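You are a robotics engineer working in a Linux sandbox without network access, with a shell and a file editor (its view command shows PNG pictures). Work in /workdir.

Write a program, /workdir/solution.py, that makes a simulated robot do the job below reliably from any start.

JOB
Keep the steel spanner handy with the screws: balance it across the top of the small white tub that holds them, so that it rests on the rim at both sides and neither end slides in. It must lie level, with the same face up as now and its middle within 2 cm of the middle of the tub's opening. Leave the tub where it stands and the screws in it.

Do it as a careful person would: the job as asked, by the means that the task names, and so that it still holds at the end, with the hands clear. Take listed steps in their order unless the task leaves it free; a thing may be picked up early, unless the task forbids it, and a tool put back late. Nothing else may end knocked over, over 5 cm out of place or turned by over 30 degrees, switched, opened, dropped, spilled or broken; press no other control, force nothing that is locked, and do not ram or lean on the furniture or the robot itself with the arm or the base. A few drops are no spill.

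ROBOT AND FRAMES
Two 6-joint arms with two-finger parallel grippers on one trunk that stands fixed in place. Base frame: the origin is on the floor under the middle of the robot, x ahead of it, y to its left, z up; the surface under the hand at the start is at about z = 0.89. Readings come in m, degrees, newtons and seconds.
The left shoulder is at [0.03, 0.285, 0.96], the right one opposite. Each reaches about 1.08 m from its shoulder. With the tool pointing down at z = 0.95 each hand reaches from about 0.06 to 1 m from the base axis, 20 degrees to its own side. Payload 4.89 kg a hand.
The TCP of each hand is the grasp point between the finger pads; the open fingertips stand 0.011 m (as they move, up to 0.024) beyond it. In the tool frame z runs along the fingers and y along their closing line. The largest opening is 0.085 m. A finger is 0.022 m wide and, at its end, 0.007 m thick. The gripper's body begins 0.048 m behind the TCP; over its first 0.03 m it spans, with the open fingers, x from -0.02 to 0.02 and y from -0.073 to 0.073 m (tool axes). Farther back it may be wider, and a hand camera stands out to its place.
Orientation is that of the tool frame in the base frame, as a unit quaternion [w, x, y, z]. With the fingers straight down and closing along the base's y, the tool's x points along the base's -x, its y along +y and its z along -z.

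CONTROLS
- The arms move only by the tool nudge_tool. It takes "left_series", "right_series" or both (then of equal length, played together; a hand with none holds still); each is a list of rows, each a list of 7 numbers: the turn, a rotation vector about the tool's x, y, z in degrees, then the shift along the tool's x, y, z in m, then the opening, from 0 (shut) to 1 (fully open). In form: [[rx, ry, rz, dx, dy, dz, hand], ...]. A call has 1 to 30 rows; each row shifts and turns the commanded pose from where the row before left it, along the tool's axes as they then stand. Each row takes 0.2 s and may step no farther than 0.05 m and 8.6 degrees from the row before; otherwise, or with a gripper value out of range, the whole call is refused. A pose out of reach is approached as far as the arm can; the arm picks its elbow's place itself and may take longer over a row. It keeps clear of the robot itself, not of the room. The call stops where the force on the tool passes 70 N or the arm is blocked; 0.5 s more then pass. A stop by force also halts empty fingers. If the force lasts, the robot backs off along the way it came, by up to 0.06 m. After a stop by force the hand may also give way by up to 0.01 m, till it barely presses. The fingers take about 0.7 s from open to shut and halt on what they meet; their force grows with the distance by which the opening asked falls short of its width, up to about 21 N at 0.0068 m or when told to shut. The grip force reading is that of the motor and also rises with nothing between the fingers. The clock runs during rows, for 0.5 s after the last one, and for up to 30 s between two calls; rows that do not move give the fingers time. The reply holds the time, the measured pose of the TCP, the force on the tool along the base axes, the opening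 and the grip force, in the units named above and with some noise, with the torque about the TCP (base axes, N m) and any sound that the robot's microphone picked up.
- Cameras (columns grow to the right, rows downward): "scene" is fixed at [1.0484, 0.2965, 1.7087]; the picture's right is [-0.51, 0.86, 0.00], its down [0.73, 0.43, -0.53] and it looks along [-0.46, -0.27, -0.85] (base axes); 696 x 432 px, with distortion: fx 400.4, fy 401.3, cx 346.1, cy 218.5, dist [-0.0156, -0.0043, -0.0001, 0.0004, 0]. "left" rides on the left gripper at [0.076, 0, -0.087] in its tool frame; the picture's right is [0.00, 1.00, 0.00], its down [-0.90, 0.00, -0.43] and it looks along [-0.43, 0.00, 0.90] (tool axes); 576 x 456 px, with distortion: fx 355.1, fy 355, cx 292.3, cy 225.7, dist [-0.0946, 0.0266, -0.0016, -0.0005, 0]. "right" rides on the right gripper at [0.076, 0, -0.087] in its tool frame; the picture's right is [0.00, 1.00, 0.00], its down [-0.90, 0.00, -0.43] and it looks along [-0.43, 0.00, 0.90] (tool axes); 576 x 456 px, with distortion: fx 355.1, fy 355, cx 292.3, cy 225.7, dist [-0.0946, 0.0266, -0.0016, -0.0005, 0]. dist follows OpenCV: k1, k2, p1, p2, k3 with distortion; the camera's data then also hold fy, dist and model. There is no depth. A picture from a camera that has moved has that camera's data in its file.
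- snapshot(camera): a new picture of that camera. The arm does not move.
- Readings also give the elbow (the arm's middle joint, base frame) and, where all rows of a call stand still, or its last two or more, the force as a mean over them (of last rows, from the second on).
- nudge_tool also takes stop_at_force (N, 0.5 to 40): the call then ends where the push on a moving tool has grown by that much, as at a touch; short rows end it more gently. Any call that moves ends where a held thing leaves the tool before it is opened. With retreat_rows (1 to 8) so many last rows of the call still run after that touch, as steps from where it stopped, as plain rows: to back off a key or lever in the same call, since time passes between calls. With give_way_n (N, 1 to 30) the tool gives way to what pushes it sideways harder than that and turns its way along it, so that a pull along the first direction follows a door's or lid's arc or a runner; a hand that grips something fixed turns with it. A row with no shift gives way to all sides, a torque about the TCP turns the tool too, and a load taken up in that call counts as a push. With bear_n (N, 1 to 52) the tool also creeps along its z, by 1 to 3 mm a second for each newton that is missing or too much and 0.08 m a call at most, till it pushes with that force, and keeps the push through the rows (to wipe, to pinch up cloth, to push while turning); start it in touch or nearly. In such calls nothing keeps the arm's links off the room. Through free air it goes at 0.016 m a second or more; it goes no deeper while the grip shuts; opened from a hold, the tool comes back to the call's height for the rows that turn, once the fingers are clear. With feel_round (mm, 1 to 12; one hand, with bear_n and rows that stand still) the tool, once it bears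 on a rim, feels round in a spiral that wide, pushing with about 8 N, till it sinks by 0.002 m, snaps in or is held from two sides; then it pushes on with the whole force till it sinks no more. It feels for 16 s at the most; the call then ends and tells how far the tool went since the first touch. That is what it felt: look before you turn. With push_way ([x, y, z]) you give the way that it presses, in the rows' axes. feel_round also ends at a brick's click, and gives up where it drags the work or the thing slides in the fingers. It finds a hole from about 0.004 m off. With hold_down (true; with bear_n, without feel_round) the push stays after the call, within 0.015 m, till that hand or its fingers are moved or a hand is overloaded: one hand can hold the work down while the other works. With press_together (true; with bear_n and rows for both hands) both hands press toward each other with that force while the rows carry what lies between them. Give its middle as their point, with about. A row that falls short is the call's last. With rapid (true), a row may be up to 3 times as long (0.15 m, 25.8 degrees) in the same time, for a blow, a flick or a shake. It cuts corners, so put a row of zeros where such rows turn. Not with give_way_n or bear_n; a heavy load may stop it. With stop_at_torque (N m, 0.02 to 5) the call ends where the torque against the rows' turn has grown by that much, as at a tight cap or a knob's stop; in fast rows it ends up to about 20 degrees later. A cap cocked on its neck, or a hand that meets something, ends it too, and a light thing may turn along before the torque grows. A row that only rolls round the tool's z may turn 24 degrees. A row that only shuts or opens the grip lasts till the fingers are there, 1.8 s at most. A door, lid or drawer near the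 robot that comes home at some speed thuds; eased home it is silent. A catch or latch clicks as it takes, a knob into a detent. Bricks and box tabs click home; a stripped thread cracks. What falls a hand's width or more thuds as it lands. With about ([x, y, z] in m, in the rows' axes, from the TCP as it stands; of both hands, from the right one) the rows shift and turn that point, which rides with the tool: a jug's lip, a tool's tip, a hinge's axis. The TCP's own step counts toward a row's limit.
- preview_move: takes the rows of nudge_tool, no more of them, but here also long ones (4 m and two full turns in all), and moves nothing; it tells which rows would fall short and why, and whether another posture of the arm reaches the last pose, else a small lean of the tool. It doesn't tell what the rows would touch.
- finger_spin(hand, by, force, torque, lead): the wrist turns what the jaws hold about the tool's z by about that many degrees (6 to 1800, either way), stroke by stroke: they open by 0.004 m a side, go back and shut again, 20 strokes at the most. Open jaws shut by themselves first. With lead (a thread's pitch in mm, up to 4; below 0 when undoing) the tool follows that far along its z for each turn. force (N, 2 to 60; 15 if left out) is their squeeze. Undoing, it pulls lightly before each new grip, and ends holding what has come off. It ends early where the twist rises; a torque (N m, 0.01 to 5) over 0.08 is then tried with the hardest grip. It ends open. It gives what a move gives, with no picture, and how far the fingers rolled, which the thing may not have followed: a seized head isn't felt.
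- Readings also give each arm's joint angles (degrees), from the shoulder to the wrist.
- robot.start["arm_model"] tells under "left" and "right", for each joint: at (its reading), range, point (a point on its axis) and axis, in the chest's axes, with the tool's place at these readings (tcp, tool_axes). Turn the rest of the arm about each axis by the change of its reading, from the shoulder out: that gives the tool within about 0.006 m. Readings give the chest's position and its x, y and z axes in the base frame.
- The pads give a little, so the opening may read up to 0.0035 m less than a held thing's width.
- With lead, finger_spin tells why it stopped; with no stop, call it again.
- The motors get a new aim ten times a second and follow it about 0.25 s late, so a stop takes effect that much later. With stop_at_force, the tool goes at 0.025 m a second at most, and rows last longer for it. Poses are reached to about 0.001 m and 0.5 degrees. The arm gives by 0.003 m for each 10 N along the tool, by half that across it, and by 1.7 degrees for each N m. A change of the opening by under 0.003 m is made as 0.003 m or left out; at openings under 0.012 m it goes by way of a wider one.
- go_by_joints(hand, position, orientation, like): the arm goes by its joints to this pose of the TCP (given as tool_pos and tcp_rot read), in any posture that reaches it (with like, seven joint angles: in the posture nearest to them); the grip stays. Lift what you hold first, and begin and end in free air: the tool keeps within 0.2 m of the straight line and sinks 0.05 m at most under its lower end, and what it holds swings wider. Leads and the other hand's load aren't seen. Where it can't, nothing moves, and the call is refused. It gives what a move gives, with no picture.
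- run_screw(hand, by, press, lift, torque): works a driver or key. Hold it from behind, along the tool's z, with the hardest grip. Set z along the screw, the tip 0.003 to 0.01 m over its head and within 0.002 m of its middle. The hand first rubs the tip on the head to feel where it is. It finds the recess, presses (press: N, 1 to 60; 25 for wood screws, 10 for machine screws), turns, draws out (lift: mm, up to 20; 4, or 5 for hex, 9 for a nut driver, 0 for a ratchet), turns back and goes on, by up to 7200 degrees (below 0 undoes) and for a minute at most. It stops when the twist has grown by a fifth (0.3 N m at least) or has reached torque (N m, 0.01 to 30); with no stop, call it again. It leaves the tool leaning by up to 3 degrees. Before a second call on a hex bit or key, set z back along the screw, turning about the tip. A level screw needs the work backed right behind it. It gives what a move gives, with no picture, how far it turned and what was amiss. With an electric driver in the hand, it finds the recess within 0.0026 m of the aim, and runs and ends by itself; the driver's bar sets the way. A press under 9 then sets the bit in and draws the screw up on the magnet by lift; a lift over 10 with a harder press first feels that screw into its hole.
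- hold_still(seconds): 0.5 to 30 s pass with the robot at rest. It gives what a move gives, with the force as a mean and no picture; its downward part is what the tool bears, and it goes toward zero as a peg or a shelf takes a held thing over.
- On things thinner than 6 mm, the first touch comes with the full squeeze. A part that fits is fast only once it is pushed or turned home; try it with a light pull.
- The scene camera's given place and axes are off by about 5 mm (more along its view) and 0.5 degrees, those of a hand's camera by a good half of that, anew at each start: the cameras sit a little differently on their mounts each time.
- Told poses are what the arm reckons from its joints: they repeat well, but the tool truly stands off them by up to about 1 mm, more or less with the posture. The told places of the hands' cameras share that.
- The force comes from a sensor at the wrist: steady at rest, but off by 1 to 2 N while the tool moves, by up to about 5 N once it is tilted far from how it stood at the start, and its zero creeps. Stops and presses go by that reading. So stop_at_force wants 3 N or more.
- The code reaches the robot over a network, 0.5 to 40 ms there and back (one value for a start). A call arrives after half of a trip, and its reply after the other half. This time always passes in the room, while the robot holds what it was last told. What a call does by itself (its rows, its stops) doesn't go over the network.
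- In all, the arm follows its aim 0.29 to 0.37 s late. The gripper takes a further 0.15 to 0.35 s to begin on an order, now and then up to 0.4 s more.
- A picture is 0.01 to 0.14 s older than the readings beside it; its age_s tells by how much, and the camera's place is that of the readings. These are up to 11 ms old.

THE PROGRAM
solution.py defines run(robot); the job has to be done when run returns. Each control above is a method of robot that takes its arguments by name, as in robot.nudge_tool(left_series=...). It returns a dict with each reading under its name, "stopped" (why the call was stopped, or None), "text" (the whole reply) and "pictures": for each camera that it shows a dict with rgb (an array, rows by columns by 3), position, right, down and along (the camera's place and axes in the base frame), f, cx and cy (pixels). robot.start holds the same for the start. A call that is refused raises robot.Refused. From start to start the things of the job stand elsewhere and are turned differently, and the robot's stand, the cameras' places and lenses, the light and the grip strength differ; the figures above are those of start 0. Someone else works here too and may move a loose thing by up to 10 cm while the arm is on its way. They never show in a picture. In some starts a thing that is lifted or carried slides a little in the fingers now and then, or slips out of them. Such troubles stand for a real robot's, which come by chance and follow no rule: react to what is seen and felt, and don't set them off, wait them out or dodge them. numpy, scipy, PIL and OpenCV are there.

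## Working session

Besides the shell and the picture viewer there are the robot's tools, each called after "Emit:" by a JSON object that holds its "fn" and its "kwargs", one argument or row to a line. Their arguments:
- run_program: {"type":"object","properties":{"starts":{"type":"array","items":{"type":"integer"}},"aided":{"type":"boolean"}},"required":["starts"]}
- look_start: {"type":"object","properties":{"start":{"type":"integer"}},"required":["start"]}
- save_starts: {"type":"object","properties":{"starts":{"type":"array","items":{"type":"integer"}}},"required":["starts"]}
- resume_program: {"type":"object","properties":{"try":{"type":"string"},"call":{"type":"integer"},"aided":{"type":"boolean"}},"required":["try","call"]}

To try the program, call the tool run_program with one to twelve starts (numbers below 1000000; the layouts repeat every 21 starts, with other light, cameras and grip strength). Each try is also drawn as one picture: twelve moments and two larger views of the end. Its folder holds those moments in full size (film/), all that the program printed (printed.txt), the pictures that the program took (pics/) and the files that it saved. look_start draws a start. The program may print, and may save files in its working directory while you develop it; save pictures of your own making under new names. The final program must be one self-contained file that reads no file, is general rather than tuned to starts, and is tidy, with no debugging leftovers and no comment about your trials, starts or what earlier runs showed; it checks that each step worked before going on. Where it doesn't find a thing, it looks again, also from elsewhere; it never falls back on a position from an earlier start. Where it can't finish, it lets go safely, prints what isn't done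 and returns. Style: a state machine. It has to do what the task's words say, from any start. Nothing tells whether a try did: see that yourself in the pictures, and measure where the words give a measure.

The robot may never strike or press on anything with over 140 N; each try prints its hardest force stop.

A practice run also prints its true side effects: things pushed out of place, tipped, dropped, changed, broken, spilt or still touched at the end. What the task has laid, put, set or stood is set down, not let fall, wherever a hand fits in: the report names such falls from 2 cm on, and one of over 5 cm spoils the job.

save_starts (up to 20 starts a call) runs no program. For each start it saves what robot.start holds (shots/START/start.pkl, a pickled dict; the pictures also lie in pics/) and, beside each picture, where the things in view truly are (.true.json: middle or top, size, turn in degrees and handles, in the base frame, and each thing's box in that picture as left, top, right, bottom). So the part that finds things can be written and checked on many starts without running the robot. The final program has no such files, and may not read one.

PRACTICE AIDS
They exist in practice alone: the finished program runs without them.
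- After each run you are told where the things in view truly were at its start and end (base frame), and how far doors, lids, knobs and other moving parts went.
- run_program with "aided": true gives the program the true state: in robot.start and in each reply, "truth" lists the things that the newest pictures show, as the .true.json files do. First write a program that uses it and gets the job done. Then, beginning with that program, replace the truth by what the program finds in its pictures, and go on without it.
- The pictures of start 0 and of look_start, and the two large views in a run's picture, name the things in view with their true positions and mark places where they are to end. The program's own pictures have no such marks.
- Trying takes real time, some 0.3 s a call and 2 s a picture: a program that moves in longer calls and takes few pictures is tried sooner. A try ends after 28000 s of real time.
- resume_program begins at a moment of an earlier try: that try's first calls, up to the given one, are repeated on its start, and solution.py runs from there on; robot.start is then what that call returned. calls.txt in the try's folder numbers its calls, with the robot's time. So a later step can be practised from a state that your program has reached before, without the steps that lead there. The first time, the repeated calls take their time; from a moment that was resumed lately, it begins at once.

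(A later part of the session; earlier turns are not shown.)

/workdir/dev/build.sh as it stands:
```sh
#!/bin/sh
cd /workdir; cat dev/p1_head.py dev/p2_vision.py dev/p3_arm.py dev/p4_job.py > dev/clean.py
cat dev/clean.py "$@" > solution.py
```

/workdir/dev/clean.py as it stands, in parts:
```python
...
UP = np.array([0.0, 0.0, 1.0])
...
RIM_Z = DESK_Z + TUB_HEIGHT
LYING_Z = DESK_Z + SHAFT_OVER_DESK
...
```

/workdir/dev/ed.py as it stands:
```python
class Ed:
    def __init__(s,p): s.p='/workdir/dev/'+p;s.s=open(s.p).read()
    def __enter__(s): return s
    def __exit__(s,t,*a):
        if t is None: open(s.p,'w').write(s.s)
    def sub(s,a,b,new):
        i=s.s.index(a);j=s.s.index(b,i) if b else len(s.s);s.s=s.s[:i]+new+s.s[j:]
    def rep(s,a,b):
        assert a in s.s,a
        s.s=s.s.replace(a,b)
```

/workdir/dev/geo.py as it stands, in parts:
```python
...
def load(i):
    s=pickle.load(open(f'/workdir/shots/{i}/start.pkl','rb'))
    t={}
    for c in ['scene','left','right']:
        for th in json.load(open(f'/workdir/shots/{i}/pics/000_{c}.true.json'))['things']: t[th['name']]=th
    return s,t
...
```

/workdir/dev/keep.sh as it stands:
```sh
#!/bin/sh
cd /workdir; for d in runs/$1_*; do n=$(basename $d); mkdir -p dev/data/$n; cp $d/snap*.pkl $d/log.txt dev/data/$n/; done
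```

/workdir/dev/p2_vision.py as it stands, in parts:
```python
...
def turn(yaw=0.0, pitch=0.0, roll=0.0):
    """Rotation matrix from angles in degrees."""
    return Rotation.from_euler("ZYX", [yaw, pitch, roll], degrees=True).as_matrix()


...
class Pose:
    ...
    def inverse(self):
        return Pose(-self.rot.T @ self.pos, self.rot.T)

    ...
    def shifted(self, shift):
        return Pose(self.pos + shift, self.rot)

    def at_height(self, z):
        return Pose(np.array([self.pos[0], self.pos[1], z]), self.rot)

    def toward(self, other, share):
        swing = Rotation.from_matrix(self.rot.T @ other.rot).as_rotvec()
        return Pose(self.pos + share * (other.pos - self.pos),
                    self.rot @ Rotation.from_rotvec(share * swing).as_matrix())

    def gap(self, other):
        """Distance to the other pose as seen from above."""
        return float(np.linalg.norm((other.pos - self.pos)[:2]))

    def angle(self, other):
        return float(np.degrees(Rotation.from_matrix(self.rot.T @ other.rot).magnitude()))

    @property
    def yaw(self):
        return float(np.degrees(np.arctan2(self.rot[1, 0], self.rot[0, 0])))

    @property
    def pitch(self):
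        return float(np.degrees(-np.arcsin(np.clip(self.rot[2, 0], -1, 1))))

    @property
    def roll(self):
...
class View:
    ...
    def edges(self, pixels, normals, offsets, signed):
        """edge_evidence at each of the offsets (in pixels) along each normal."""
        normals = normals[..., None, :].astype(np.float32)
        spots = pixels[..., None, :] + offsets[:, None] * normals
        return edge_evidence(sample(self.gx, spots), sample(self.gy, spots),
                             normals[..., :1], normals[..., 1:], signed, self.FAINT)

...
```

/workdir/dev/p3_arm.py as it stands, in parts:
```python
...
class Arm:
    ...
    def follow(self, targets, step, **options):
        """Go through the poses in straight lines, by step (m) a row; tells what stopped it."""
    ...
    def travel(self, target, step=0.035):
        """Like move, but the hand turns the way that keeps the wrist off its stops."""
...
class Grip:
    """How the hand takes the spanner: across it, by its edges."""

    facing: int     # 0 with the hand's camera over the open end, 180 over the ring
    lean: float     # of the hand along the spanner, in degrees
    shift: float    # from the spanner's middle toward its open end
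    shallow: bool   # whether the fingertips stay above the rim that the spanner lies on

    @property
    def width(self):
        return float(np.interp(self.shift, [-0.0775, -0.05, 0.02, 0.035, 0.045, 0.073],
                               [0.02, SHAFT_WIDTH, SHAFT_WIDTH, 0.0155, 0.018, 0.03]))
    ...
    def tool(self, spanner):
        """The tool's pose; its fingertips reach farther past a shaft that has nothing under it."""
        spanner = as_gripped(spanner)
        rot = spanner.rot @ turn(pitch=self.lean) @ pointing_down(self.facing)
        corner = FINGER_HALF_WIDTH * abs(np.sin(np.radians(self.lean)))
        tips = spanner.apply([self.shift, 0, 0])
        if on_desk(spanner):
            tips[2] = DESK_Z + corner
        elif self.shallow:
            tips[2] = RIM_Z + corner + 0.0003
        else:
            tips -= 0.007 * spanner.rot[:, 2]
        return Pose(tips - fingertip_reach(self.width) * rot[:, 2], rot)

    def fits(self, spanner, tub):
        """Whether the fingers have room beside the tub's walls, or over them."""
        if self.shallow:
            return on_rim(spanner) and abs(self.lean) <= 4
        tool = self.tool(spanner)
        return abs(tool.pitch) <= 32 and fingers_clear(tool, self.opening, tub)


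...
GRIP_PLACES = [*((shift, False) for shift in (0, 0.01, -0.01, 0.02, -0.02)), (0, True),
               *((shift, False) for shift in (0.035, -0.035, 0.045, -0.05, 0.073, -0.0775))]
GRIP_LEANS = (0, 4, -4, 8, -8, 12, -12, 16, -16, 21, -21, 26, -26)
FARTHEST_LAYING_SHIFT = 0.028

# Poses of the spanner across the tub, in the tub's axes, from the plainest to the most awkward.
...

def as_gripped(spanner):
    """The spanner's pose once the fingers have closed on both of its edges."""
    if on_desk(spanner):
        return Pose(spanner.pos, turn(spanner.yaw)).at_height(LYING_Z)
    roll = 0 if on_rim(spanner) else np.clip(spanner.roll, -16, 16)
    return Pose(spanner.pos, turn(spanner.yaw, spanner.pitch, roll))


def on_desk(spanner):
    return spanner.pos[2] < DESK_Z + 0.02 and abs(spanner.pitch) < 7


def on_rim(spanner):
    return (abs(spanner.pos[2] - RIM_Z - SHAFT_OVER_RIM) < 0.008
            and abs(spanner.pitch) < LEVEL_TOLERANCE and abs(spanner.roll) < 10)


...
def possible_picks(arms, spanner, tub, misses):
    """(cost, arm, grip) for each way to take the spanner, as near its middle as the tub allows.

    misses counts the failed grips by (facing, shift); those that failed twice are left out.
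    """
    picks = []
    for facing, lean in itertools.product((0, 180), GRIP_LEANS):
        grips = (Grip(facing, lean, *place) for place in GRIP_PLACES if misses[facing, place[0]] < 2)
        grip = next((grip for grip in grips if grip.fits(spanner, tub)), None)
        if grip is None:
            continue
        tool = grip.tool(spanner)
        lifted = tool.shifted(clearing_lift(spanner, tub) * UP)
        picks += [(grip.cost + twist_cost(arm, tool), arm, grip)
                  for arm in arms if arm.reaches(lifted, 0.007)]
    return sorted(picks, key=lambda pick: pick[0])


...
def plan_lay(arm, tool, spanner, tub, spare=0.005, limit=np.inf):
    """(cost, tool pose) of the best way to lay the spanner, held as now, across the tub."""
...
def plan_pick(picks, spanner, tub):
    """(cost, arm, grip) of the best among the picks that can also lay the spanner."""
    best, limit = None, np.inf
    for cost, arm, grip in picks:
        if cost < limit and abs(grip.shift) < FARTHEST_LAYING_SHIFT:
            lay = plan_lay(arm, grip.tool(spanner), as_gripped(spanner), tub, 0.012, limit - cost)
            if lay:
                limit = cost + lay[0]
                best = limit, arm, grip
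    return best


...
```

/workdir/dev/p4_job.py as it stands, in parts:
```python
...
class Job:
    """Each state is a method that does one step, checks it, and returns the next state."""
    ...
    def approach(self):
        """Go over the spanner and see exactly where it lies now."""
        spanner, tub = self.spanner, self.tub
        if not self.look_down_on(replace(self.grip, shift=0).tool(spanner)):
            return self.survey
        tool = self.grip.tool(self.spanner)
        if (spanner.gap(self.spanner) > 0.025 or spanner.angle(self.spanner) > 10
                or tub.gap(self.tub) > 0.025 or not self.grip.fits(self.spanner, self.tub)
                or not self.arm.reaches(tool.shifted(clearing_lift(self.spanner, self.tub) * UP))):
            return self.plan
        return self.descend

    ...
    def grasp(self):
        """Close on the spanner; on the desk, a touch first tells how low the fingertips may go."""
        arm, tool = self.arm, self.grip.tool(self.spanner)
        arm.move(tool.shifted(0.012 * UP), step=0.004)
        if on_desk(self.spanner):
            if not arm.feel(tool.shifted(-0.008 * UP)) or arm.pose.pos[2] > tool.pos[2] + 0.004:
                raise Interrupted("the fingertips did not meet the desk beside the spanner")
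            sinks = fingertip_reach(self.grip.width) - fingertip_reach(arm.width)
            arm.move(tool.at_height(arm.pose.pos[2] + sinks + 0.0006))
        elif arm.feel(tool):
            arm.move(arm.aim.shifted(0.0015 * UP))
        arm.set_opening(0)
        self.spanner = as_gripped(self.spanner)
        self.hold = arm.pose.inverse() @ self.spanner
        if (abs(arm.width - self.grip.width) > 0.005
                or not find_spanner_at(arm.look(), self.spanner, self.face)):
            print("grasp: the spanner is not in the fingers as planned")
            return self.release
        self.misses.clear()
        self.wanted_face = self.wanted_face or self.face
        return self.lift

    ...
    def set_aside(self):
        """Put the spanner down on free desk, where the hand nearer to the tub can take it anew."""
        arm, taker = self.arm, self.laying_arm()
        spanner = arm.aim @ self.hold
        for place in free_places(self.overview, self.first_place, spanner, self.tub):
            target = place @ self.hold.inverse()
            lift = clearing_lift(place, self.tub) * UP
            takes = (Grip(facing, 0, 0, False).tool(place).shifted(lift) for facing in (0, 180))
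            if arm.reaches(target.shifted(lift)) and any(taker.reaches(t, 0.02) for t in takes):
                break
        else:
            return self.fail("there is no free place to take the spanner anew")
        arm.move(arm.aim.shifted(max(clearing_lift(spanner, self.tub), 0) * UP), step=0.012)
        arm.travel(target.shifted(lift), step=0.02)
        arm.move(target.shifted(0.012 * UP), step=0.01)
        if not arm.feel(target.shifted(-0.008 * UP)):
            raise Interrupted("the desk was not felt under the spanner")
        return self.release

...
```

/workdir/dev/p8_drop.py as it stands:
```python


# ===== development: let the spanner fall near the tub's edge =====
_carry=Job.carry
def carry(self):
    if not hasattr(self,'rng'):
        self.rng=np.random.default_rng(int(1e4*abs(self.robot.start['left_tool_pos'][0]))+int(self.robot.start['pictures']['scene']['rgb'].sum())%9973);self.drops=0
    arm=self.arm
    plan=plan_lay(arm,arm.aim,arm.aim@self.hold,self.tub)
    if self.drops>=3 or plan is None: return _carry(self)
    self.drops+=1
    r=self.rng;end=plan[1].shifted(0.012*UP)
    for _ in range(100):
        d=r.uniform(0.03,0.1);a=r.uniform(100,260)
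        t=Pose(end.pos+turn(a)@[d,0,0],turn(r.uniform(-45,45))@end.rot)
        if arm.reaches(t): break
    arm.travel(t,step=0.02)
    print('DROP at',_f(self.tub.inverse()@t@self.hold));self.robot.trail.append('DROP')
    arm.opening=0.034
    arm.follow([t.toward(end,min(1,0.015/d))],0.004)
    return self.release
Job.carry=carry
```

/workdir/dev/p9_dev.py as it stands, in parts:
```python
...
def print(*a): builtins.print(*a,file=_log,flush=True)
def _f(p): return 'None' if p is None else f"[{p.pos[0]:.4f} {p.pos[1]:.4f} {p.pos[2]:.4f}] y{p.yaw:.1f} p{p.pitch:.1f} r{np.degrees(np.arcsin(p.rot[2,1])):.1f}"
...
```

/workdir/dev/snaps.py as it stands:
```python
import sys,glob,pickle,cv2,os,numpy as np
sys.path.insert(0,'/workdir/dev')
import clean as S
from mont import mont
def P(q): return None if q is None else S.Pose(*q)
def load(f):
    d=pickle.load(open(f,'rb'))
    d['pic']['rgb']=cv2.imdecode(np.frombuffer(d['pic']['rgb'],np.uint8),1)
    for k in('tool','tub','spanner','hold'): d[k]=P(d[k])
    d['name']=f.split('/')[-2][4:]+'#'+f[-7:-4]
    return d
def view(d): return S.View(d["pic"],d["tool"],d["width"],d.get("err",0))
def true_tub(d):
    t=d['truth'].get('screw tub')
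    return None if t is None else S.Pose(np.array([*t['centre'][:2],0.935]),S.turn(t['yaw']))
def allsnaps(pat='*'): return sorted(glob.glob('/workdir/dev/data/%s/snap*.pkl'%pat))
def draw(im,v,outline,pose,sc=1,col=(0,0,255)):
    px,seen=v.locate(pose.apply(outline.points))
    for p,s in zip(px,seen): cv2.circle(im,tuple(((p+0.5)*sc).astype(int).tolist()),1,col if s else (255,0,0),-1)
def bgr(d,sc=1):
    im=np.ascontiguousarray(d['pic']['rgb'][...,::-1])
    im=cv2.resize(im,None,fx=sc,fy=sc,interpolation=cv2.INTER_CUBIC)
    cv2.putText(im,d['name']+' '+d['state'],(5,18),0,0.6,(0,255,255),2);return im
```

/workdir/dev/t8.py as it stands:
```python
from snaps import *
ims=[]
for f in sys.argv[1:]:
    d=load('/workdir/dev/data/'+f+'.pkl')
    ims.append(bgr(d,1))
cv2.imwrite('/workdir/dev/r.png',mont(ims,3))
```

```bash
cd /workdir/dev; cat > /tmp/e.py <<'E'
from ed import Ed
with Ed('p2_vision.py') as e:
    e.rep('''    @property
    def yaw(self):''','''    def veer(self, other):
        """Angle between the two x axes."""
        return float(np.degrees(np.arccos(np.clip(self.rot[:, 0] @ other.rot[:, 0], -1, 1))))

    @property
    def yaw(self):''')
with Ed('p3_arm.py') as e:
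    e.sub('    facing: int ','    @property','''    facing: int = 0         # 0 with the hand's camera over the open end, 180 over the ring
    lean: float = 0         # of the hand along the spanner, in degrees
    roll: float = 0         # of the hand about the spanner, from upright
    shift: float = 0        # from the spanner's middle toward its open end
    shallow: bool = False   # whether the fingertips stay above the rim that the spanner lies on

''')
    e.sub('''    @property
    def cost(self):''','''        rot = spanner.rot @ turn(pitch''','''    def cost(self, spanner):
        """How awkward it is; fingers that meet the shaft aslant may turn it onto its edge."""
        aslant = self.roll - np.sign(spanner.roll) * max(abs(spanner.roll) - 7, 0)
        return (0.4 * bool(self.facing) + (self.lean / 10) ** 2 + (aslant / 6) ** 2
                + abs(self.shift) / 0.012 + 2 * self.shallow)

    def closed_on(self, spanner):
        """The spanner's pose once the fingers have closed on both of its edges."""
        if on_desk(spanner):
            return Pose(spanner.pos, turn(spanner.yaw)).at_height(LYING_Z)
        return Pose(spanner.pos, turn(spanner.yaw, spanner.pitch, self.roll))

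    def tool(self, spanner):
        """The tool's pose; its fingertips reach farther past a shaft that has nothing under it."""
        spanner = self.closed_on(spanner)
''')
    e.rep("return on_rim(spanner) and abs(self.lean) <= 4","return on_rim(spanner) and abs(self.lean) <= 4 and self.roll == 0")
    e.rep('''GRIP_LEANS = (0, 4, -4, 8, -8, 12, -12, 16, -16, 21, -21, 26, -26)
''','''GRIP_LEANS = (0, 4, -4, 8, -8, 12, -12, 16, -16, 21, -21, 26, -26)
GRIP_ROLLS = (0, 8, -8, 16, -16)
''')
    e.sub('def as_gripped','def on_desk','')
    e.rep('''    for facing, lean in itertools.product((0, 180), GRIP_LEANS):
        grips = (Grip(facing, lean, *place) for place in GRIP_PLACES if misses[facing, place[0]] < 2)
''','''    rolls = (0,) if on_desk(spanner) else GRIP_ROLLS
    for facing, lean, roll in itertools.product((0, 180), GRIP_LEANS, rolls):
        grips = (Grip(facing, lean, roll, shift, shallow) for shift, shallow in GRIP_PLACES
                 if misses[facing, shift] < 2)
''')
    e.rep("grip.cost + twist_cost","grip.cost(spanner) + twist_cost")
    e.rep("as_gripped(spanner), tub, 0.012","grip.closed_on(spanner), tub, 0.012")
with Ed('p4_job.py') as e:
    e.rep("spanner.angle(self.spanner) > 10","spanner.veer(self.spanner) > 10")
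    e.rep("self.spanner = as_gripped(self.spanner)","self.spanner = self.grip.closed_on(self.spanner)")
    e.rep("Grip(facing, 0, 0, False)","Grip(facing)")
    e.rep("replace(self.grip, shift=0).tool(spanner)","replace(self.grip, roll=0, shift=0).tool(spanner)")
E
PYTHONPATH=. python3 /tmp/e.py && ./build.sh dev/p8_drop.py dev/p9_dev.py && cat > t10.py <<'E'
import sys,time;sys.path.insert(0,'/workdir/dev')
from clean import *
from geo import load
class R: pass
s,t=load(3);r=R();r.start=s;j=Job(r)
sp=Pose(np.array([0.8484,0.1317,0.9292]),turn(-107.1,-15.5,-15.9));tub=Pose(np.array([0.858,0.147,RIM_Z]),turn(116))
t0=time.time()
picks=possible_picks(j.arms,sp,tub,Counter());print(time.time()-t0)
for p in picks[:8]:print(round(p[0],1),p[1].hand,p[2])
print(plan_pick(picks,sp,tub),time.time()-t0)
E
python3 t10.py
```

```text
0.06611919403076172
2.4 left Grip(facing=0, lean=-4, roll=0, shift=0, shallow=False)
2.8 left Grip(facing=180, lean=-4, roll=0, shift=0, shallow=False)
2.8 left Grip(facing=0, lean=-8, roll=0, shift=0, shallow=False)
3.0 left Grip(facing=0, lean=0, roll=0, shift=-0.01, shallow=False)
3.2 left Grip(facing=0, lean=4, roll=0, shift=-0.01, shallow=False)
3.2 left Grip(facing=180, lean=-8, roll=0, shift=0, shallow=False)
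3.4 left Grip(facing=180, lean=0, roll=0, shift=-0.01, shallow=False)
3.6 left Grip(facing=180, lean=4, roll=0, shift=-0.01, shallow=False)
(np.float64(2.4839771797787202), <clean.Arm object at 0x7f7348760590>, Grip(facing=0, lean=-4, roll=0, shift=0, shallow=False)) 0.06710672378540039
```

```bash
cd /workdir/dev; cat > /tmp/e.py <<'E'
from ed import Ed
with Ed('p2_vision.py') as e:
    e.sub('    def veer(','    @property','')
with Ed('p4_job.py') as e:
    e.rep("spanner.veer(self.spanner) > 10","spanner.angle(self.spanner) > 13")
E
PYTHONPATH=. python3 /tmp/e.py; cp p8_drop.py p8_wild.py; cat > p8_drop.py <<'E'


# ===== development: let the spanner fall on its way, near the tub =====
_carry=Job.carry
def carry(self):
    if not hasattr(self,'rng'):
        self.rng=np.random.default_rng(int(1e4*abs(self.robot.start['left_tool_pos'][0]))+int(self.robot.start['pictures']['scene']['rgb'].sum())%9973);self.drops=0
    arm=self.arm
    plan=plan_lay(arm,arm.aim,arm.aim@self.hold,self.tub)
    if self.drops>=3 or plan is None: return _carry(self)
    self.drops+=1
    r=self.rng;end=plan[1].shifted(0.012*UP);start=arm.aim
    L=start.gap(end)
    d=r.uniform(0.025,0.095) if L>0.1 else r.uniform(0.3,1)*L
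    t=end.toward(start,d/L)
    arm.travel(t,step=0.02)
    print('DROP at',_f(self.tub.inverse()@t@self.hold));self.robot.trail.append('DROP')
    arm.opening=0.034
    arm.follow([t.toward(end,min(1,0.015/d))],0.004)
    return self.release
Job.carry=carry
E
./build.sh dev/p8_drop.py dev/p9_dev.py; python3 -c "import clean"
```

```text
(no output)
```

Emit:
{"fn": "run_program", "kwargs": {
  "starts": [66,69,70,71,72,73,74,75,76,77,78,79],
  "aided": true
}}

```text
start 66: the program ran to its end; ended at 155 s after 131 calls; force stops 0; side effects: none; picture: runs/011_start66/film.png
truly, at the start (base frame, m): spanner middle [0.651, -0.034, 0.894], turned 90.0 degrees; screw tub middle [0.86, 0.148, 0.912], turned 116.0 degrees; thumbscrew middle [0.865, 0.196, 0.902], turned 116.0 degrees; thumbscrew middle [0.878, 0.173, 0.902], turned 115.0 degrees; laptop middle [0.87, 0.45, 0.899], turned -93.0 degrees
truly, at the end (base frame, m): spanner middle [0.862, 0.148, 0.937], turned -153.0 degrees; screw tub middle [0.86, 0.148, 0.912], turned 116.0 degrees
truly, parts that move: first pine bench laptop power button slides from 0 (shut) to 2 (open) mm: -0 at the start, -0 to -0 on the way, -0 at the end; first pine bench laptop lid turns from 0 (shut) to 130 (open) degrees: 108 at the start, 108 to 108 on the way, 108 at the end
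surve grasp DROP grasp DROP grasp DROP grasp lower leave

start 69: the program ran to its end; ended at 152 s after 129 calls; force stops 0; side effects: none; picture: runs/011_start69/film.png
truly, at the start (base frame, m): spanner middle [0.695, -0.077, 0.894], turned 90.0 degrees; screw tub middle [0.882, 0.02, 0.912], turned 170.0 degrees; thumbscrew middle [0.846, 0.052, 0.902], turned 170.0 degrees; first pine bench laptop power button middle [0.906, 0.32, 0.909], slid to -0.0 (shut 0.0, open 0.002); thumbscrew middle [0.872, 0.05, 0.902], turned 169.0 degrees; laptop middle [0.82, 0.5, 0.899], turned -93.0 degrees; thumbscrew middle [0.901, 0.044, 0.902], turned 167.0 degrees
truly, at the end (base frame, m): spanner middle [0.878, 0.019, 0.937], turned 80.0 degrees; screw tub middle [0.881, 0.02, 0.912], turned 169.0 degrees
truly, parts that move: first pine bench laptop power button slides from 0 (shut) to 2 (open) mm: -0 at the start, -0 to -0 on the way, -0 at the end
surve grasp DROP grasp DROP grasp DROP grasp lower leave

start 70: the program ran to its end; ended at 119 s after 94 calls; force stops 0; side effects: none; picture: runs/011_start70/film.png
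truly, at the start (base frame, m): spanner middle [0.706, -0.243, 0.894], turned 90.0 degrees; screw tub middle [0.794, 0.082, 0.912], turned 100.0 degrees; thumbscrew middle [0.812, 0.127, 0.902], turned 100.0 degrees; thumbscrew middle [0.8, 0.04, 0.902], turned 103.0 degrees; thumbscrew middle [0.818, 0.101, 0.902], turned 99.0 degrees; thumbscrew middle [0.823, 0.072, 0.902], turned 98.0 degrees; thumbscrew middle [0.826, 0.047, 0.902], turned 98.0 degrees
truly, at the end (base frame, m): spanner middle [0.793, 0.075, 0.937], turned -172.0 degrees; screw tub middle [0.794, 0.082, 0.912], turned 100.0 degrees
truly, parts that move: first pine bench laptop power button slides from 0 (shut) to 2 (open) mm: -0 at the start, -0 to -0 on the way, -0 at the end; first pine bench laptop lid turns from 0 (shut) to 130 (open) degrees: 108 at the start, 108 to 108 on the way, 108 at the end
surve grasp DROP grasp DROP grasp DROP leave

start 71: the program ran to its end; ended at 92 s after 72 calls; force stops 0; side effects: none; picture: runs/011_start71/film.png
truly, at the start (base frame, m): spanner middle [0.616, -0.092, 0.894], turned 90.0 degrees; screw tub middle [0.665, 0.179, 0.912], turned 46.0 degrees; thumbscrew middle [0.712, 0.191, 0.902], turned 46.0 degrees; thumbscrew middle [0.695, 0.171, 0.902], turned 45.0 degrees; thumbscrew middle [0.635, 0.15, 0.902], turned 49.0 degrees; thumbscrew middle [0.674, 0.15, 0.902], turned 43.0 degrees; thumbscrew middle [0.656, 0.132, 0.902], turned 44.0 degrees; first pine bench laptop power button middle [0.906, 0.32, 0.909], slid to -0.0 (shut 0.0, open 0.002); laptop middle [0.82, 0.5, 0.899], turned -93.0 degrees; first pine bench laptop lid middle [0.988, 0.491, 1.032], turned to 108.0 degrees (shut 0.0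, open 130.0)
truly, at the end (base frame, m): spanner middle [0.665, 0.172, 0.937], turned 134.0 degrees; screw tub middle [0.665, 0.179, 0.912], turned 46.0 degrees; thumbscrew middle [0.635, 0.15, 0.902], turned 49.0 degrees; thumbscrew middle [0.674, 0.15, 0.902], turned 43.0 degrees; thumbscrew middle [0.712, 0.191, 0.902], turned 46.0 degrees; thumbscrew middle [0.695, 0.171, 0.902], turned 45.0 degrees; thumbscrew middle [0.656, 0.132, 0.902], turned 44.0 degrees
truly, parts that move: first pine bench laptop power button slides from 0 (shut) to 2 (open) mm: -0 at the start, -0 to -0 on the way, -0 at the end; first pine bench laptop lid turns from 0 (shut) to 130 (open) degrees: 108 at the start, 108 to 108 on the way, 108 at the end
surve grasp DROP grasp DROP leave

start 72: the program ran to its end; ended at 227 s after 161 calls; force stops 0; side effects: none; picture: runs/011_start72/film.png
truly, at the start (base frame, m): spanner middle [0.773, -0.136, 0.894], turned 90.0 degrees; screw tub middle [0.842, 0.134, 0.912], turned 100.0 degrees; laptop middle [0.82, 0.45, 0.899], turned -93.0 degrees; thumbscrew middle [0.86, 0.179, 0.902], turned 100.0 degrees; thumbscrew middle [0.866, 0.153, 0.902], turned 100.0 degrees; first pine bench laptop power button middle [0.906, 0.27, 0.909], slid to -0.0 (shut 0.0, open 0.002); thumbscrew middle [0.849, 0.092, 0.902], turned 103.0 degrees; thumbscrew middle [0.871, 0.124, 0.902], turned 98.0 degrees; thumbscrew middle [0.874, 0.099, 0.902], turned 98.0 degrees
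truly, at the end (base frame, m): spanner middle [0.844, 0.136, 0.937], turned -170.0 degrees; screw tub middle [0.843, 0.137, 0.912], turned 99.0 degrees
truly, parts that move: first pine bench laptop power button slides from 0 (shut) to 2 (open) mm: -0 at the start, -0 to -0 on the way, -0 at the end; first pine bench laptop lid turns from 0 (shut) to 130 (open) degrees: 108 at the start, 108 to 108 on the way, 108 at the end
surve grasp DROP grasp set_a grasp DROP grasp DROP grasp lower leave

start 73: the program ran to its end; ended at 173 s after 131 calls; force stops 0; side effects: none; picture: runs/011_start73/film.png
truly, at the start (base frame, m): spanner middle [0.797, -0.046, 0.894], turned 90.0 degrees; screw tub middle [0.818, 0.139, 0.912], turned 67.0 degrees; laptop middle [0.87, 0.45, 0.899], turned -93.0 degrees; thumbscrew middle [0.849, 0.142, 0.902], turned 67.0 degrees; thumbscrew middle [0.801, 0.1, 0.902], turned 70.0 degrees; first pine bench laptop power button middle [0.956, 0.27, 0.909], slid to -0.0 (shut 0.0, open 0.002); thumbscrew middle [0.837, 0.115, 0.902], turned 65.0 degrees; thumbscrew middle [0.826, 0.092, 0.902], turned 65.0 degrees; first pine bench laptop lid middle [1.038, 0.441, 1.032], turned to 108.0 degrees (shut 0.0, open 130.0)
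truly, at the end (base frame, m): spanner middle [0.817, 0.137, 0.937], turned 158.0 degrees; screw tub middle [0.818, 0.138, 0.912], turned 68.0 degrees
truly, parts that move: first pine bench laptop power button slides from 0 (shut) to 2 (open) mm: -0 at the start, -0 to -0 on the way, -0 at the end; first pine bench laptop lid turns from 0 (shut) to 130 (open) degrees: 108 at the start, 108 to 108 on the way, 108 at the end
surve grasp DROP grasp DROP grasp DROP grasp lower leave

start 74: the program ran to its end; ended at 132 s after 106 calls; force stops 0; side effects: none; picture: runs/011_start74/film.png
truly, at the start (base frame, m): spanner middle [0.729, -0.018, 0.894], turned 90.0 degrees; screw tub middle [0.916, 0.137, 0.912], turned -178.0 degrees; thumbscrew middle [0.873, 0.161, 0.902], turned -178.0 degrees; thumbscrew middle [0.9, 0.164, 0.902], turned -178.0 degrees; laptop middle [0.92, 0.45, 0.899], turned -93.0 degrees; thumbscrew middle [0.93, 0.164, 0.902], turned 180.0 degrees; thumbscrew middle [0.955, 0.164, 0.902], turned -180.0 degrees
truly, at the end (base frame, m): spanner middle [0.903, 0.135, 0.937], turned 93.0 degrees; screw tub middle [0.916, 0.137, 0.912], turned -178.0 degrees
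truly, parts that move: first pine bench laptop lid turns from 0 (shut) to 130 (open) degrees: 108 at the start, 108 to 108 on the way, 108 at the end; first pine bench laptop power button slides from 0 (shut) to 2 (open) mm: -0 at the start, -0 to -0 on the way, -0 at the end
surve grasp DROP grasp DROP grasp DROP leave

start 75: the program ran to its end; ended at 307 s after 201 calls; force stops 0; side effects: none; picture: runs/011_start75/film.png
truly, at the start (base frame, m): spanner middle [0.869, -0.151, 0.894], turned 90.0 degrees; screw tub middle [0.889, 0.068, 0.912], turned -65.0 degrees; thumbscrew middle [0.849, 0.093, 0.902], turned -67.0 degrees; thumbscrew middle [0.872, 0.107, 0.902], turned -62.0 degrees; laptop middle [0.87, 0.45, 0.899], turned -93.0 degrees; thumbscrew middle [0.859, 0.07, 0.902], turned -67.0 degrees; first pine bench laptop power button middle [0.956, 0.27, 0.909], slid to -0.0 (shut 0.0, open 0.002); thumbscrew middle [0.87, 0.043, 0.902], turned -66.0 degrees; thumbscrew middle [0.884, 0.02, 0.902], turned -65.0 degrees
truly, at the end (base frame, m): spanner middle [0.89, 0.068, 0.937], turned -154.0 degrees; screw tub middle [0.89, 0.069, 0.912], turned -65.0 degrees
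truly, parts that move: first pine bench laptop power button slides from 0 (shut) to 2 (open) mm: -0 at the start, -0 to -0 on the way, -0 at the end; first pine bench laptop lid turns from 0 (shut) to 130 (open) degrees: 108 at the start, 108 to 108 on the way, 108 at the end
surve grasp set_a regro grasp set_a regro grasp set_a grasp DROP grasp DROP grasp DROP grasp lower leave

start 76: the program ran to its end; ended at 220 s after 172 calls; force stops 0; side effects: none; picture: runs/011_start76/film.png
truly, at the start (base frame, m): spanner middle [0.654, 0.015, 0.894], turned 90.0 degrees; screw tub middle [0.759, 0.122, 0.912], turned 72.0 degrees; laptop middle [0.82, 0.5, 0.899], turned -93.0 degrees; first pine bench laptop power button middle [0.906, 0.32, 0.909], slid to -0.0 (shut 0.0, open 0.002); thumbscrew middle [0.796, 0.153, 0.902], turned 72.0 degrees; thumbscrew middle [0.79, 0.127, 0.902], turned 71.0 degrees; thumbscrew middle [0.745, 0.082, 0.902], turned 74.0 degrees; first pine bench laptop lid middle [0.988, 0.491, 1.032], turned to 108.0 degrees (shut 0.0, open 130.0); thumbscrew middle [0.78, 0.1, 0.902], turned 69.0 degrees; thumbscrew middle [0.771, 0.076, 0.902], turned 70.0 degrees; laptop memory module middle [0.62, 0.75, 0.892], turned 20.0 degrees
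truly, at the end (base frame, m): spanner middle [0.761, 0.124, 0.937], turned 162.0 degrees; screw tub middle [0.761, 0.125, 0.912], turned 71.0 degrees
truly, parts that move: first pine bench laptop power button slides from 0 (shut) to 2 (open) mm: -0 at the start, -0 to -0 on the way, -0 at the end; first pine bench laptop lid turns from 0 (shut) to 130 (open) degrees: 108 at the start, 108 to 108 on the way, 108 at the end
surve grasp regro grasp regro grasp regro grasp DROP grasp lower leave

start 77: the program ran to its end; ended at 397 s after 108 calls; force stops 0; side effects: none; picture: runs/011_start77/film.png
truly, at the start (base frame, m): spanner middle [0.635, -0.028, 0.894], turned 90.0 degrees; screw tub middle [0.814, 0.008, 0.912], turned -21.0 degrees; thumbscrew middle [0.768, -0.002, 0.902], turned -23.0 degrees; thumbscrew middle [0.791, -0.012, 0.902], turned -23.0 degrees; thumbscrew middle [0.775, 0.024, 0.902], turned -18.0 degrees; thumbscrew middle [0.818, -0.023, 0.902], turned -21.0 degrees; thumbscrew middle [0.844, -0.03, 0.902], turned -20.0 degrees
truly, at the end (base frame, m): spanner middle [0.778, -0.013, 0.931], turned 75.0 degrees; screw tub middle [0.814, 0.009, 0.912], turned -21.0 degrees; laptop memory module middle [0.67, 0.65, 0.892], turned 20.0 degrees
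truly, parts that move: first pine bench laptop power button slides from 0 (shut) to 2 (open) mm: -0 at the start, -0 to -0 on the way, -0 at the end; first pine bench laptop lid turns from 0 (shut) to 130 (open) degrees: 108 at the start, 108 to 108 on the way, 108 at the end
surve grasp DROP surve surve surve surve surve give_ the step 'survey' kept failing

start 78: the program ran to its end; ended at 344 s after 128 calls; force stops 0; side effects: none; picture: runs/011_start78/film.png
truly, at the start (base frame, m): spanner middle [0.598, -0.224, 0.894], turned 90.0 degrees; screw tub middle [0.784, -0.066, 0.912], turned 19.0 degrees; thumbscrew middle [0.755, -0.103, 0.902], turned 17.0 degrees; thumbscrew middle [0.744, -0.079, 0.902], turned 22.0 degrees; thumbscrew middle [0.779, -0.096, 0.902], turned 17.0 degrees; thumbscrew middle [0.807, -0.087, 0.902], turned 18.0 degrees; first pine bench laptop power button middle [0.906, 0.22, 0.909], slid to -0.0 (shut 0.0, open 0.002); laptop middle [0.82, 0.4, 0.899], turned -93.0 degrees
truly, at the end (base frame, m): spanner middle [0.742, -0.113, 0.931], turned 102.0 degrees; screw tub middle [0.784, -0.065, 0.912], turned 18.0 degrees
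truly, parts that move: first pine bench laptop power button slides from 0 (shut) to 2 (open) mm: -0 at the start, -0 to -0 on the way, -0 at the end
surve grasp DROP surve surve surve surve surve give_ the step 'survey' kept failing

start 79: the program ran to its end; ended at 161 s after 131 calls; force stops 0; side effects: none; picture: runs/011_start79/film.png
truly, at the start (base frame, m): spanner middle [0.754, -0.158, 0.894], turned 90.0 degrees; screw tub middle [0.878, -0.047, 0.912], turned -96.0 degrees; first pine bench laptop power button middle [0.906, 0.27, 0.909], slid to -0.0 (shut 0.0, open 0.002); thumbscrew middle [0.853, -0.03, 0.902], turned -99.0 degrees; thumbscrew middle [0.883, -0.005, 0.902], turned -93.0 degrees; thumbscrew middle [0.849, -0.059, 0.902], turned -97.0 degrees; laptop middle [0.82, 0.45, 0.899], turned -93.0 degrees; thumbscrew middle [0.848, -0.086, 0.902], turned -96.0 degrees
truly, at the end (base frame, m): spanner middle [0.876, -0.049, 0.937], turned 174.0 degrees; screw tub middle [0.877, -0.049, 0.912], turned -96.0 degrees
truly, parts that move: first pine bench laptop power button slides from 0 (shut) to 2 (open) mm: -0 at the start, -0 to -0 on the way, -0 at the end
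surve grasp DROP grasp DROP grasp DROP grasp lower leave
```

```bash
cd /workdir; dev/keep.sh 011; for s in 77 78; do echo "--- $s"; grep -A14 'DROP' dev/data/011_start$s/log.txt | cut -c1-170; ls dev/data/011_start$s | head -12 | tr '\n' ' '; done
```

```text
--- 77
DROP at [0.0189 0.0326 0.0140] y-85.7 p0.0 r-0.0
    #31 l 4 t 45.9 [0.7844, -0.0177, 0.9698] F [0.1, -0.6, -0.3] w 0.0344 0.1 elb 35.7 j7 -86.1 
== release left   hold [0.0007 -0.0001 0.0208] y-0.3 p-0.1 r0.1 
    #32 l 3 t 47.2 [0.7844, -0.0176, 0.9698] F [0.1, -0.4, -0.2] w 0.0317 0.0 elb 35.7 j7 -86.1 
    #33 l 1 t 48.1 [0.7847, -0.0175, 0.9815] F [0.6, 0.0, -0.2] w 0.0317 0.1 elb 33.8 j7 -86.1 
== inspect left    
    #34 l 1 t 49.0 [0.7847, -0.0177, 0.9845] F [0.6, 0.0, -0.4] w 0.0317 0.1 elb 33.3 j7 -86.1 
    #35 l 3 t 51.0 [0.7889, -0.006, 1.0572] F [1.1, -0.7, -0.3] w 0.0851 0.0 elb 17.2 j7 -86.9 
    #36 l 2 t 52.0 [0.7889, -0.006, 1.0572] F [1.1, -0.7, 0.0] w 0.0851 0.0 elb 17.2 j7 -86.9 
    #37 snap left [([0.778, -0.013, 0.931], 75.0, 24), ([0.814, 0.009, 0.912], -21.0, 0)]
     find_tub [0.8113 0.0099 0.9353] y158.9 p-0.0 r-0.1 s=0.90 face 1
     find_spanner [0.7770 -0.0103 0.9309] y73.9 p26.8 r2.1 s=0.85 face 1
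    #38 l 2 t 61.9 [0.8101, -0.0105, 1.0609] F [0.2, 0.0, -0.4] w 0.0851 0.1 elb 23.1 j7 -87.4 
    #39 l 2 t 63.0 [0.81, -0.0105, 1.0614] F [0.3, 0.1, -0.8] w 0.0851 0.0 elb 23.3 j7 -87.4 
    #40 snap left [([0.778, -0.013, 0.931], 75.0, 24), ([0.814, 0.009, 0.912], -21.0, 0)]
log.txt snap001.pkl snap005.pkl snap010.pkl snap014.pkl snap017.pkl snap022.pkl snap028.pkl snap037.pkl snap040.pkl snap043.pkl snap046.pkl --- 78
DROP at [-0.0717 -0.0407 0.0141] y83.0 p-0.1 r0.1
    #31 r 4 t 46.0 [0.7556, -0.1178, 0.969] F [-0.6, -0.3, 0.2] w 0.0343 0.0 elb 64.2 j7 90.4 
== release right   hold [-0.0004 -0.0004 0.0195] y-0.1 p0.2 r-0.3 
    #32 r 3 t 47.2 [0.7556, -0.1179, 0.9689] F [-0.6, -0.2, 0.5] w 0.0314 0.0 elb 64.2 j7 90.4 
    #33 r 1 t 48.0 [0.7555, -0.1173, 0.9808] F [-0.1, -0.3, -0.3] w 0.0314 0.0 elb 63.1 j7 90.5 
== inspect right    
    #34 r 1 t 48.9 [0.7552, -0.1176, 0.985] F [-0.3, -0.4, -0.3] w 0.0314 0.2 elb 62.7 j7 90.5 
    #35 r 3 t 50.8 [0.7521, -0.1061, 1.0589] F [-0.2, -0.2, -0.4] w 0.0851 0.0 elb 52.7 j7 91.3 
    #36 r 2 t 51.8 [0.752, -0.1061, 1.0589] F [-0.3, -0.2, -0.4] w 0.0851 0.0 elb 52.7 j7 91.3 
    #37 snap right [([0.742, -0.113, 0.931], 102.0, 25), ([0.784, -0.065, 0.912], 18.0, 0)]
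     find_tub [0.7820 -0.0603 0.9361] y18.3 p-0.0 r0.0 s=0.90 face 1
     find_spanner [0.7416 -0.1069 0.9313] y100.7 p25.4 r-2.7 s=0.88 face 1
    #38 r 2 t 61.7 [0.7864, -0.0985, 1.0589] F [-0.4, -0.5, 0.3] w 0.0851 0.1 elb 41.7 j7 91.2 
    #39 r 2 t 62.8 [0.7865, -0.0985, 1.0585] F [-0.3, -0.1, 0.0] w 0.0851 0.0 elb 41.9 j7 91.2 
    #40 snap right [([0.742, -0.113, 0.931], 102.0, 25), ([0.784, -0.065, 0.912], 18.0, 0)]
log.txt snap001.pkl snap005.pkl snap010.pkl snap014.pkl snap017.pkl snap022.pkl snap028.pkl snap037.pkl snap040.pkl snap043.pkl snap047.pkl 
```

```bash
cd /workdir; for s in 77 78; do echo "--- $s"; grep -A52 'DROP' dev/data/011_start$s/log.txt | tail -38 | cut -c1-170; done; cd dev; python3 t8.py 011_start77/snap037 011_start77/snap046 011_start77/snap047 011_start78/snap037 011_start78/snap047 011_start78/snap048
```

```text
--- 77
    #41 l 3 t 64.3 [0.7556, 0.0052, 1.0578] F [1.2, -0.2, 0.1] w 0.0851 0.0 elb 36.8 j7 -86.9 
    #42 l 2 t 65.4 [0.7558, 0.0052, 1.0576] F [1.4, -0.2, 0.2] w 0.0851 0.0 elb 36.6 j7 -86.9 
    #43 snap left [([0.778, -0.013, 0.931], 75.0, 24), ([0.814, 0.009, 0.912], -21.0, 0)]
     in_depth [0.7766 -0.0112 0.9310] y73.8 p24.1 r-0.2 tilt 24.1
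== judge left    
== plan left    
== approach left Grip(facing=0, lean=0, roll=0, shift=0.01, shallow=False)   
    #44 l 4 t 67.5 [0.7919, 0.0388, 1.0193] F [0.8, 1.6, -0.2] w 0.0851 0.0 elb 44.7 j7 -95.8 
    #45 l 2 t 68.6 [0.7919, 0.0389, 1.0192] F [0.0, 1.4, 0.0] w 0.0851 0.1 elb 44.7 j7 -95.8 
    #46 snap left [([0.778, -0.013, 0.931], 75.0, 24), ([0.814, 0.009, 0.912], -21.0, 0)]
     find_tub [0.8114 0.0113 0.9343] y158.8 p-0.0 r-0.1 s=0.85 face 1
     find_spanner None
== survey left    
    #47 snap scene [([0.778, -0.013, 0.931], 75.0, 24), ([0.814, 0.009, 0.912], -21.0, 0)]
     find_tub [0.8023 -0.0009 0.9367] y159.4 p-0.0 r-0.0 s=0.60 face 1
     find_spanner None
    #48 l 16 t 90.9 [0.4216, 0.4207, 1.1479] F [1.2, -0.4, -0.4] w 0.0851 0.1 elb 106.4 j7 -22.0 
    #49 snap scene [([0.778, -0.013, 0.931], 75.0, 24), ([0.814, 0.009, 0.912], -21.0, 0)]
     find_tub [0.8022 -0.0008 0.9372] y159.5 p-0.0 r0.0 s=0.82 face 1
     find_spanner [0.7657 -0.0237 0.9305] y74.6 p24.8 r2.0 s=0.67 face 1
== plan left    
== approach left Grip(facing=0, lean=0, roll=0, shift=0.01, shallow=False)   
    #50 l 16 t 103.7 [0.7811, 0.0276, 1.0165] F [0.3, 1.7, -0.6] w 0.0851 0.0 elb 47.9 j7 -94.0 
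    #51 l 2 t 104.8 [0.781, 0.0278, 1.0166] F [0.5, 1.3, -0.1] w 0.0851 0.1 elb 48.1 j7 -93.9 
    #52 snap left [([0.778, -0.013, 0.931], 75.0, 24), ([0.814, 0.009, 0.912], -21.0, 0)]
     find_tub [0.8115 0.0115 0.9344] y158.8 p-0.0 r-0.1 s=0.86 face 1
     find_spanner None
== survey left    
    #53 snap scene [([0.778, -0.013, 0.931], 75.0, 24), ([0.814, 0.009, 0.912], -21.0, 0)]
     find_tub [0.8024 -0.0008 0.9371] y159.5 p-0.0 r-0.0 s=0.68 face 1
     find_spanner None
    #54 l 16 t 126.3 [0.4216, 0.4203, 1.1484] F [0.3, -0.5, 0.1] w 0.0851 0.1 elb 106.5 j7 -22.2 
    #55 snap scene [([0.778, -0.013, 0.931], 75.0, 24), ([0.814, 0.009, 0.912], -21.0, 0)]
     find_tub [0.8023 -0.0008 0.9373] y159.5 p0.0 r-0.0 s=0.81 face 1
     find_spanner None
    #56 l 10 t 138.5 [0.6214, 0.15, 1.1487] F [-0.3, 0.3, 0.4] w 0.0851 0.0 elb 71.1 j7 13.1 
    #57 l 2 t 139.6 [0.6214, 0.15, 1.1487] F [0.2, 0.0, 0.4] w 0.0851 0.0 elb 71.1 j7 13.1 
    #58 snap left [([0.778, -0.013, 0.931], 75.0, 24), ([0.814, 0.009, 0.912], -21.0, 0)]
--- 78
    #41 r 4 t 64.2 [0.7179, -0.1145, 1.0583] F [0.3, 0.2, 0.0] w 0.0851 0.0 elb 61.9 j7 91.3 
    #42 r 2 t 65.3 [0.7181, -0.1144, 1.0583] F [0.1, 0.3, 0.2] w 0.0851 0.1 elb 61.7 j7 91.3 
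    #43 snap right [([0.742, -0.113, 0.931], 102.0, 25), ([0.784, -0.065, 0.912], 18.0, 0)]
     in_depth [0.7420 -0.1078 0.9293] y100.8 p23.2 r-4.7 tilt 23.7
== judge right    
== plan right    
    #44 r 13 t 69.4 [0.4192, -0.4192, 1.1491] F [0.2, 0.1, 0.2] w 0.0851 0.0 elb 106.5 j7 -21.7 
== approach left Grip(facing=0, lean=0, roll=0, shift=-0.035, shallow=False) relay  
    #45 l 17 t 74.3 [0.7332, -0.0571, 1.019] F [0.4, 0.6, -1.0] w 0.0851 0.1 elb 62.4 j7 -56.7 
    #46 l 2 t 76.2 [0.7333, -0.0571, 1.019] F [0.4, 0.5, -1.2] w 0.0851 0.1 elb 62.4 j7 -56.7 
    #47 snap left [([0.742, -0.113, 0.931], 102.0, 25), ([0.784, -0.065, 0.912], 18.0, 0)]
     find_tub [0.7877 -0.0639 0.9310] y18.5 p0.0 r0.2 s=0.88 face 1
     find_spanner None
== survey left  relay  
    #48 snap scene [([0.742, -0.113, 0.931], 102.0, 25), ([0.784, -0.065, 0.912], 18.0, 0)]
     find_tub [0.7994 -0.0670 0.9331] y18.6 p-0.0 r0.0 s=0.74 face 1
     find_spanner [0.7435 -0.1059 0.8919] y76.5 p-28.5 r15.5 s=0.64 face 1
== plan left  relay  
    #49 l 17 t 99.4 [0.4197, 0.4202, 1.1498] F [0.2, 0.7, -0.3] w 0.0851 0.0 elb 106.5 j7 -22.0 
== approach right Grip(facing=0, lean=0, roll=8, shift=-0.0775, shallow=False) relay  
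    #50 r 14 t 102.8 [0.7347, -0.1419, 0.9867] F [0.9, 1.3, 1.3] w 0.0851 0.2 elb 85.6 j7 108.3 
    #51 r 2 t 103.9 [0.7347, -0.1423, 0.9868] F [0.7, 1.3, 0.9] w 0.0851 0.0 elb 85.8 j7 108.3 
    #52 snap right [([0.742, -0.113, 0.931], 102.0, 25), ([0.784, -0.065, 0.912], 18.0, 0)]
     find_tub [0.7832 -0.0622 0.9370] y18.3 p0.1 r0.1 s=0.86 face 1
     find_spanner [0.7436 -0.1121 0.9285] y101.2 p18.6 r-1.6 s=0.75 face 1
    #53 r 2 t 112.8 [0.7681, -0.1506, 0.9876] F [1.4, 1.8, 0.7] w 0.0851 0.0 elb 79.4 j7 107.3 
    #54 r 2 t 113.8 [0.768, -0.1506, 0.9874] F [0.9, 1.3, 1.0] w 0.0851 0.0 elb 79.5 j7 107.3 
    #55 snap right [([0.742, -0.113, 0.931], 102.0, 25), ([0.784, -0.065, 0.912], 18.0, 0)]
    #56 r 4 t 115.3 [0.7007, -0.1347, 0.9864] F [1.7, 1.3, 0.9] w 0.0851 0.2 elb 91.7 j7 109.2 
    #57 r 2 t 116.4 [0.7005, -0.1344, 0.9866] F [1.6, 1.4, 0.8] w 0.0851 0.0 elb 91.7 j7 109.2 
    #58 snap right [([0.742, -0.113, 0.931], 102.0, 25), ([0.784, -0.065, 0.912], 18.0, 0)]
     in_depth [0.7429 -0.1090 0.9302] y100.6 p24.7 r-4.9 tilt 25.3
== plan right  relay  
    #59 r 1 t 118.0 [0.7006, -0.1345, 1.0046] F [1.3, 1.3, 0.7] w 0.0851 0.0 elb 90.2 j7 109.3 
    #60 r 14 t 121.5 [0.4187, -0.4195, 1.149] F [0.2, 0.3, 0.0] w 0.0851 0.0 elb 106.6 j7 -21.9 
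== approach left Grip(facing=0, lean=0, roll=0, shift=-0.035, shallow=False) relay  
    #61 l 17 t 126.4 [0.7345, -0.055, 1.0187] F [0.0, 0.3, -1.9] w 0.0851 0.0 elb 63.6 j7 -57.2 
    #62 l 2 t 128.3 [0.7336, -0.056, 1.0176] F [-0.3, -0.1, -1.7] w 0.0851 0.1 elb 63.8 j7 -57.2 
```

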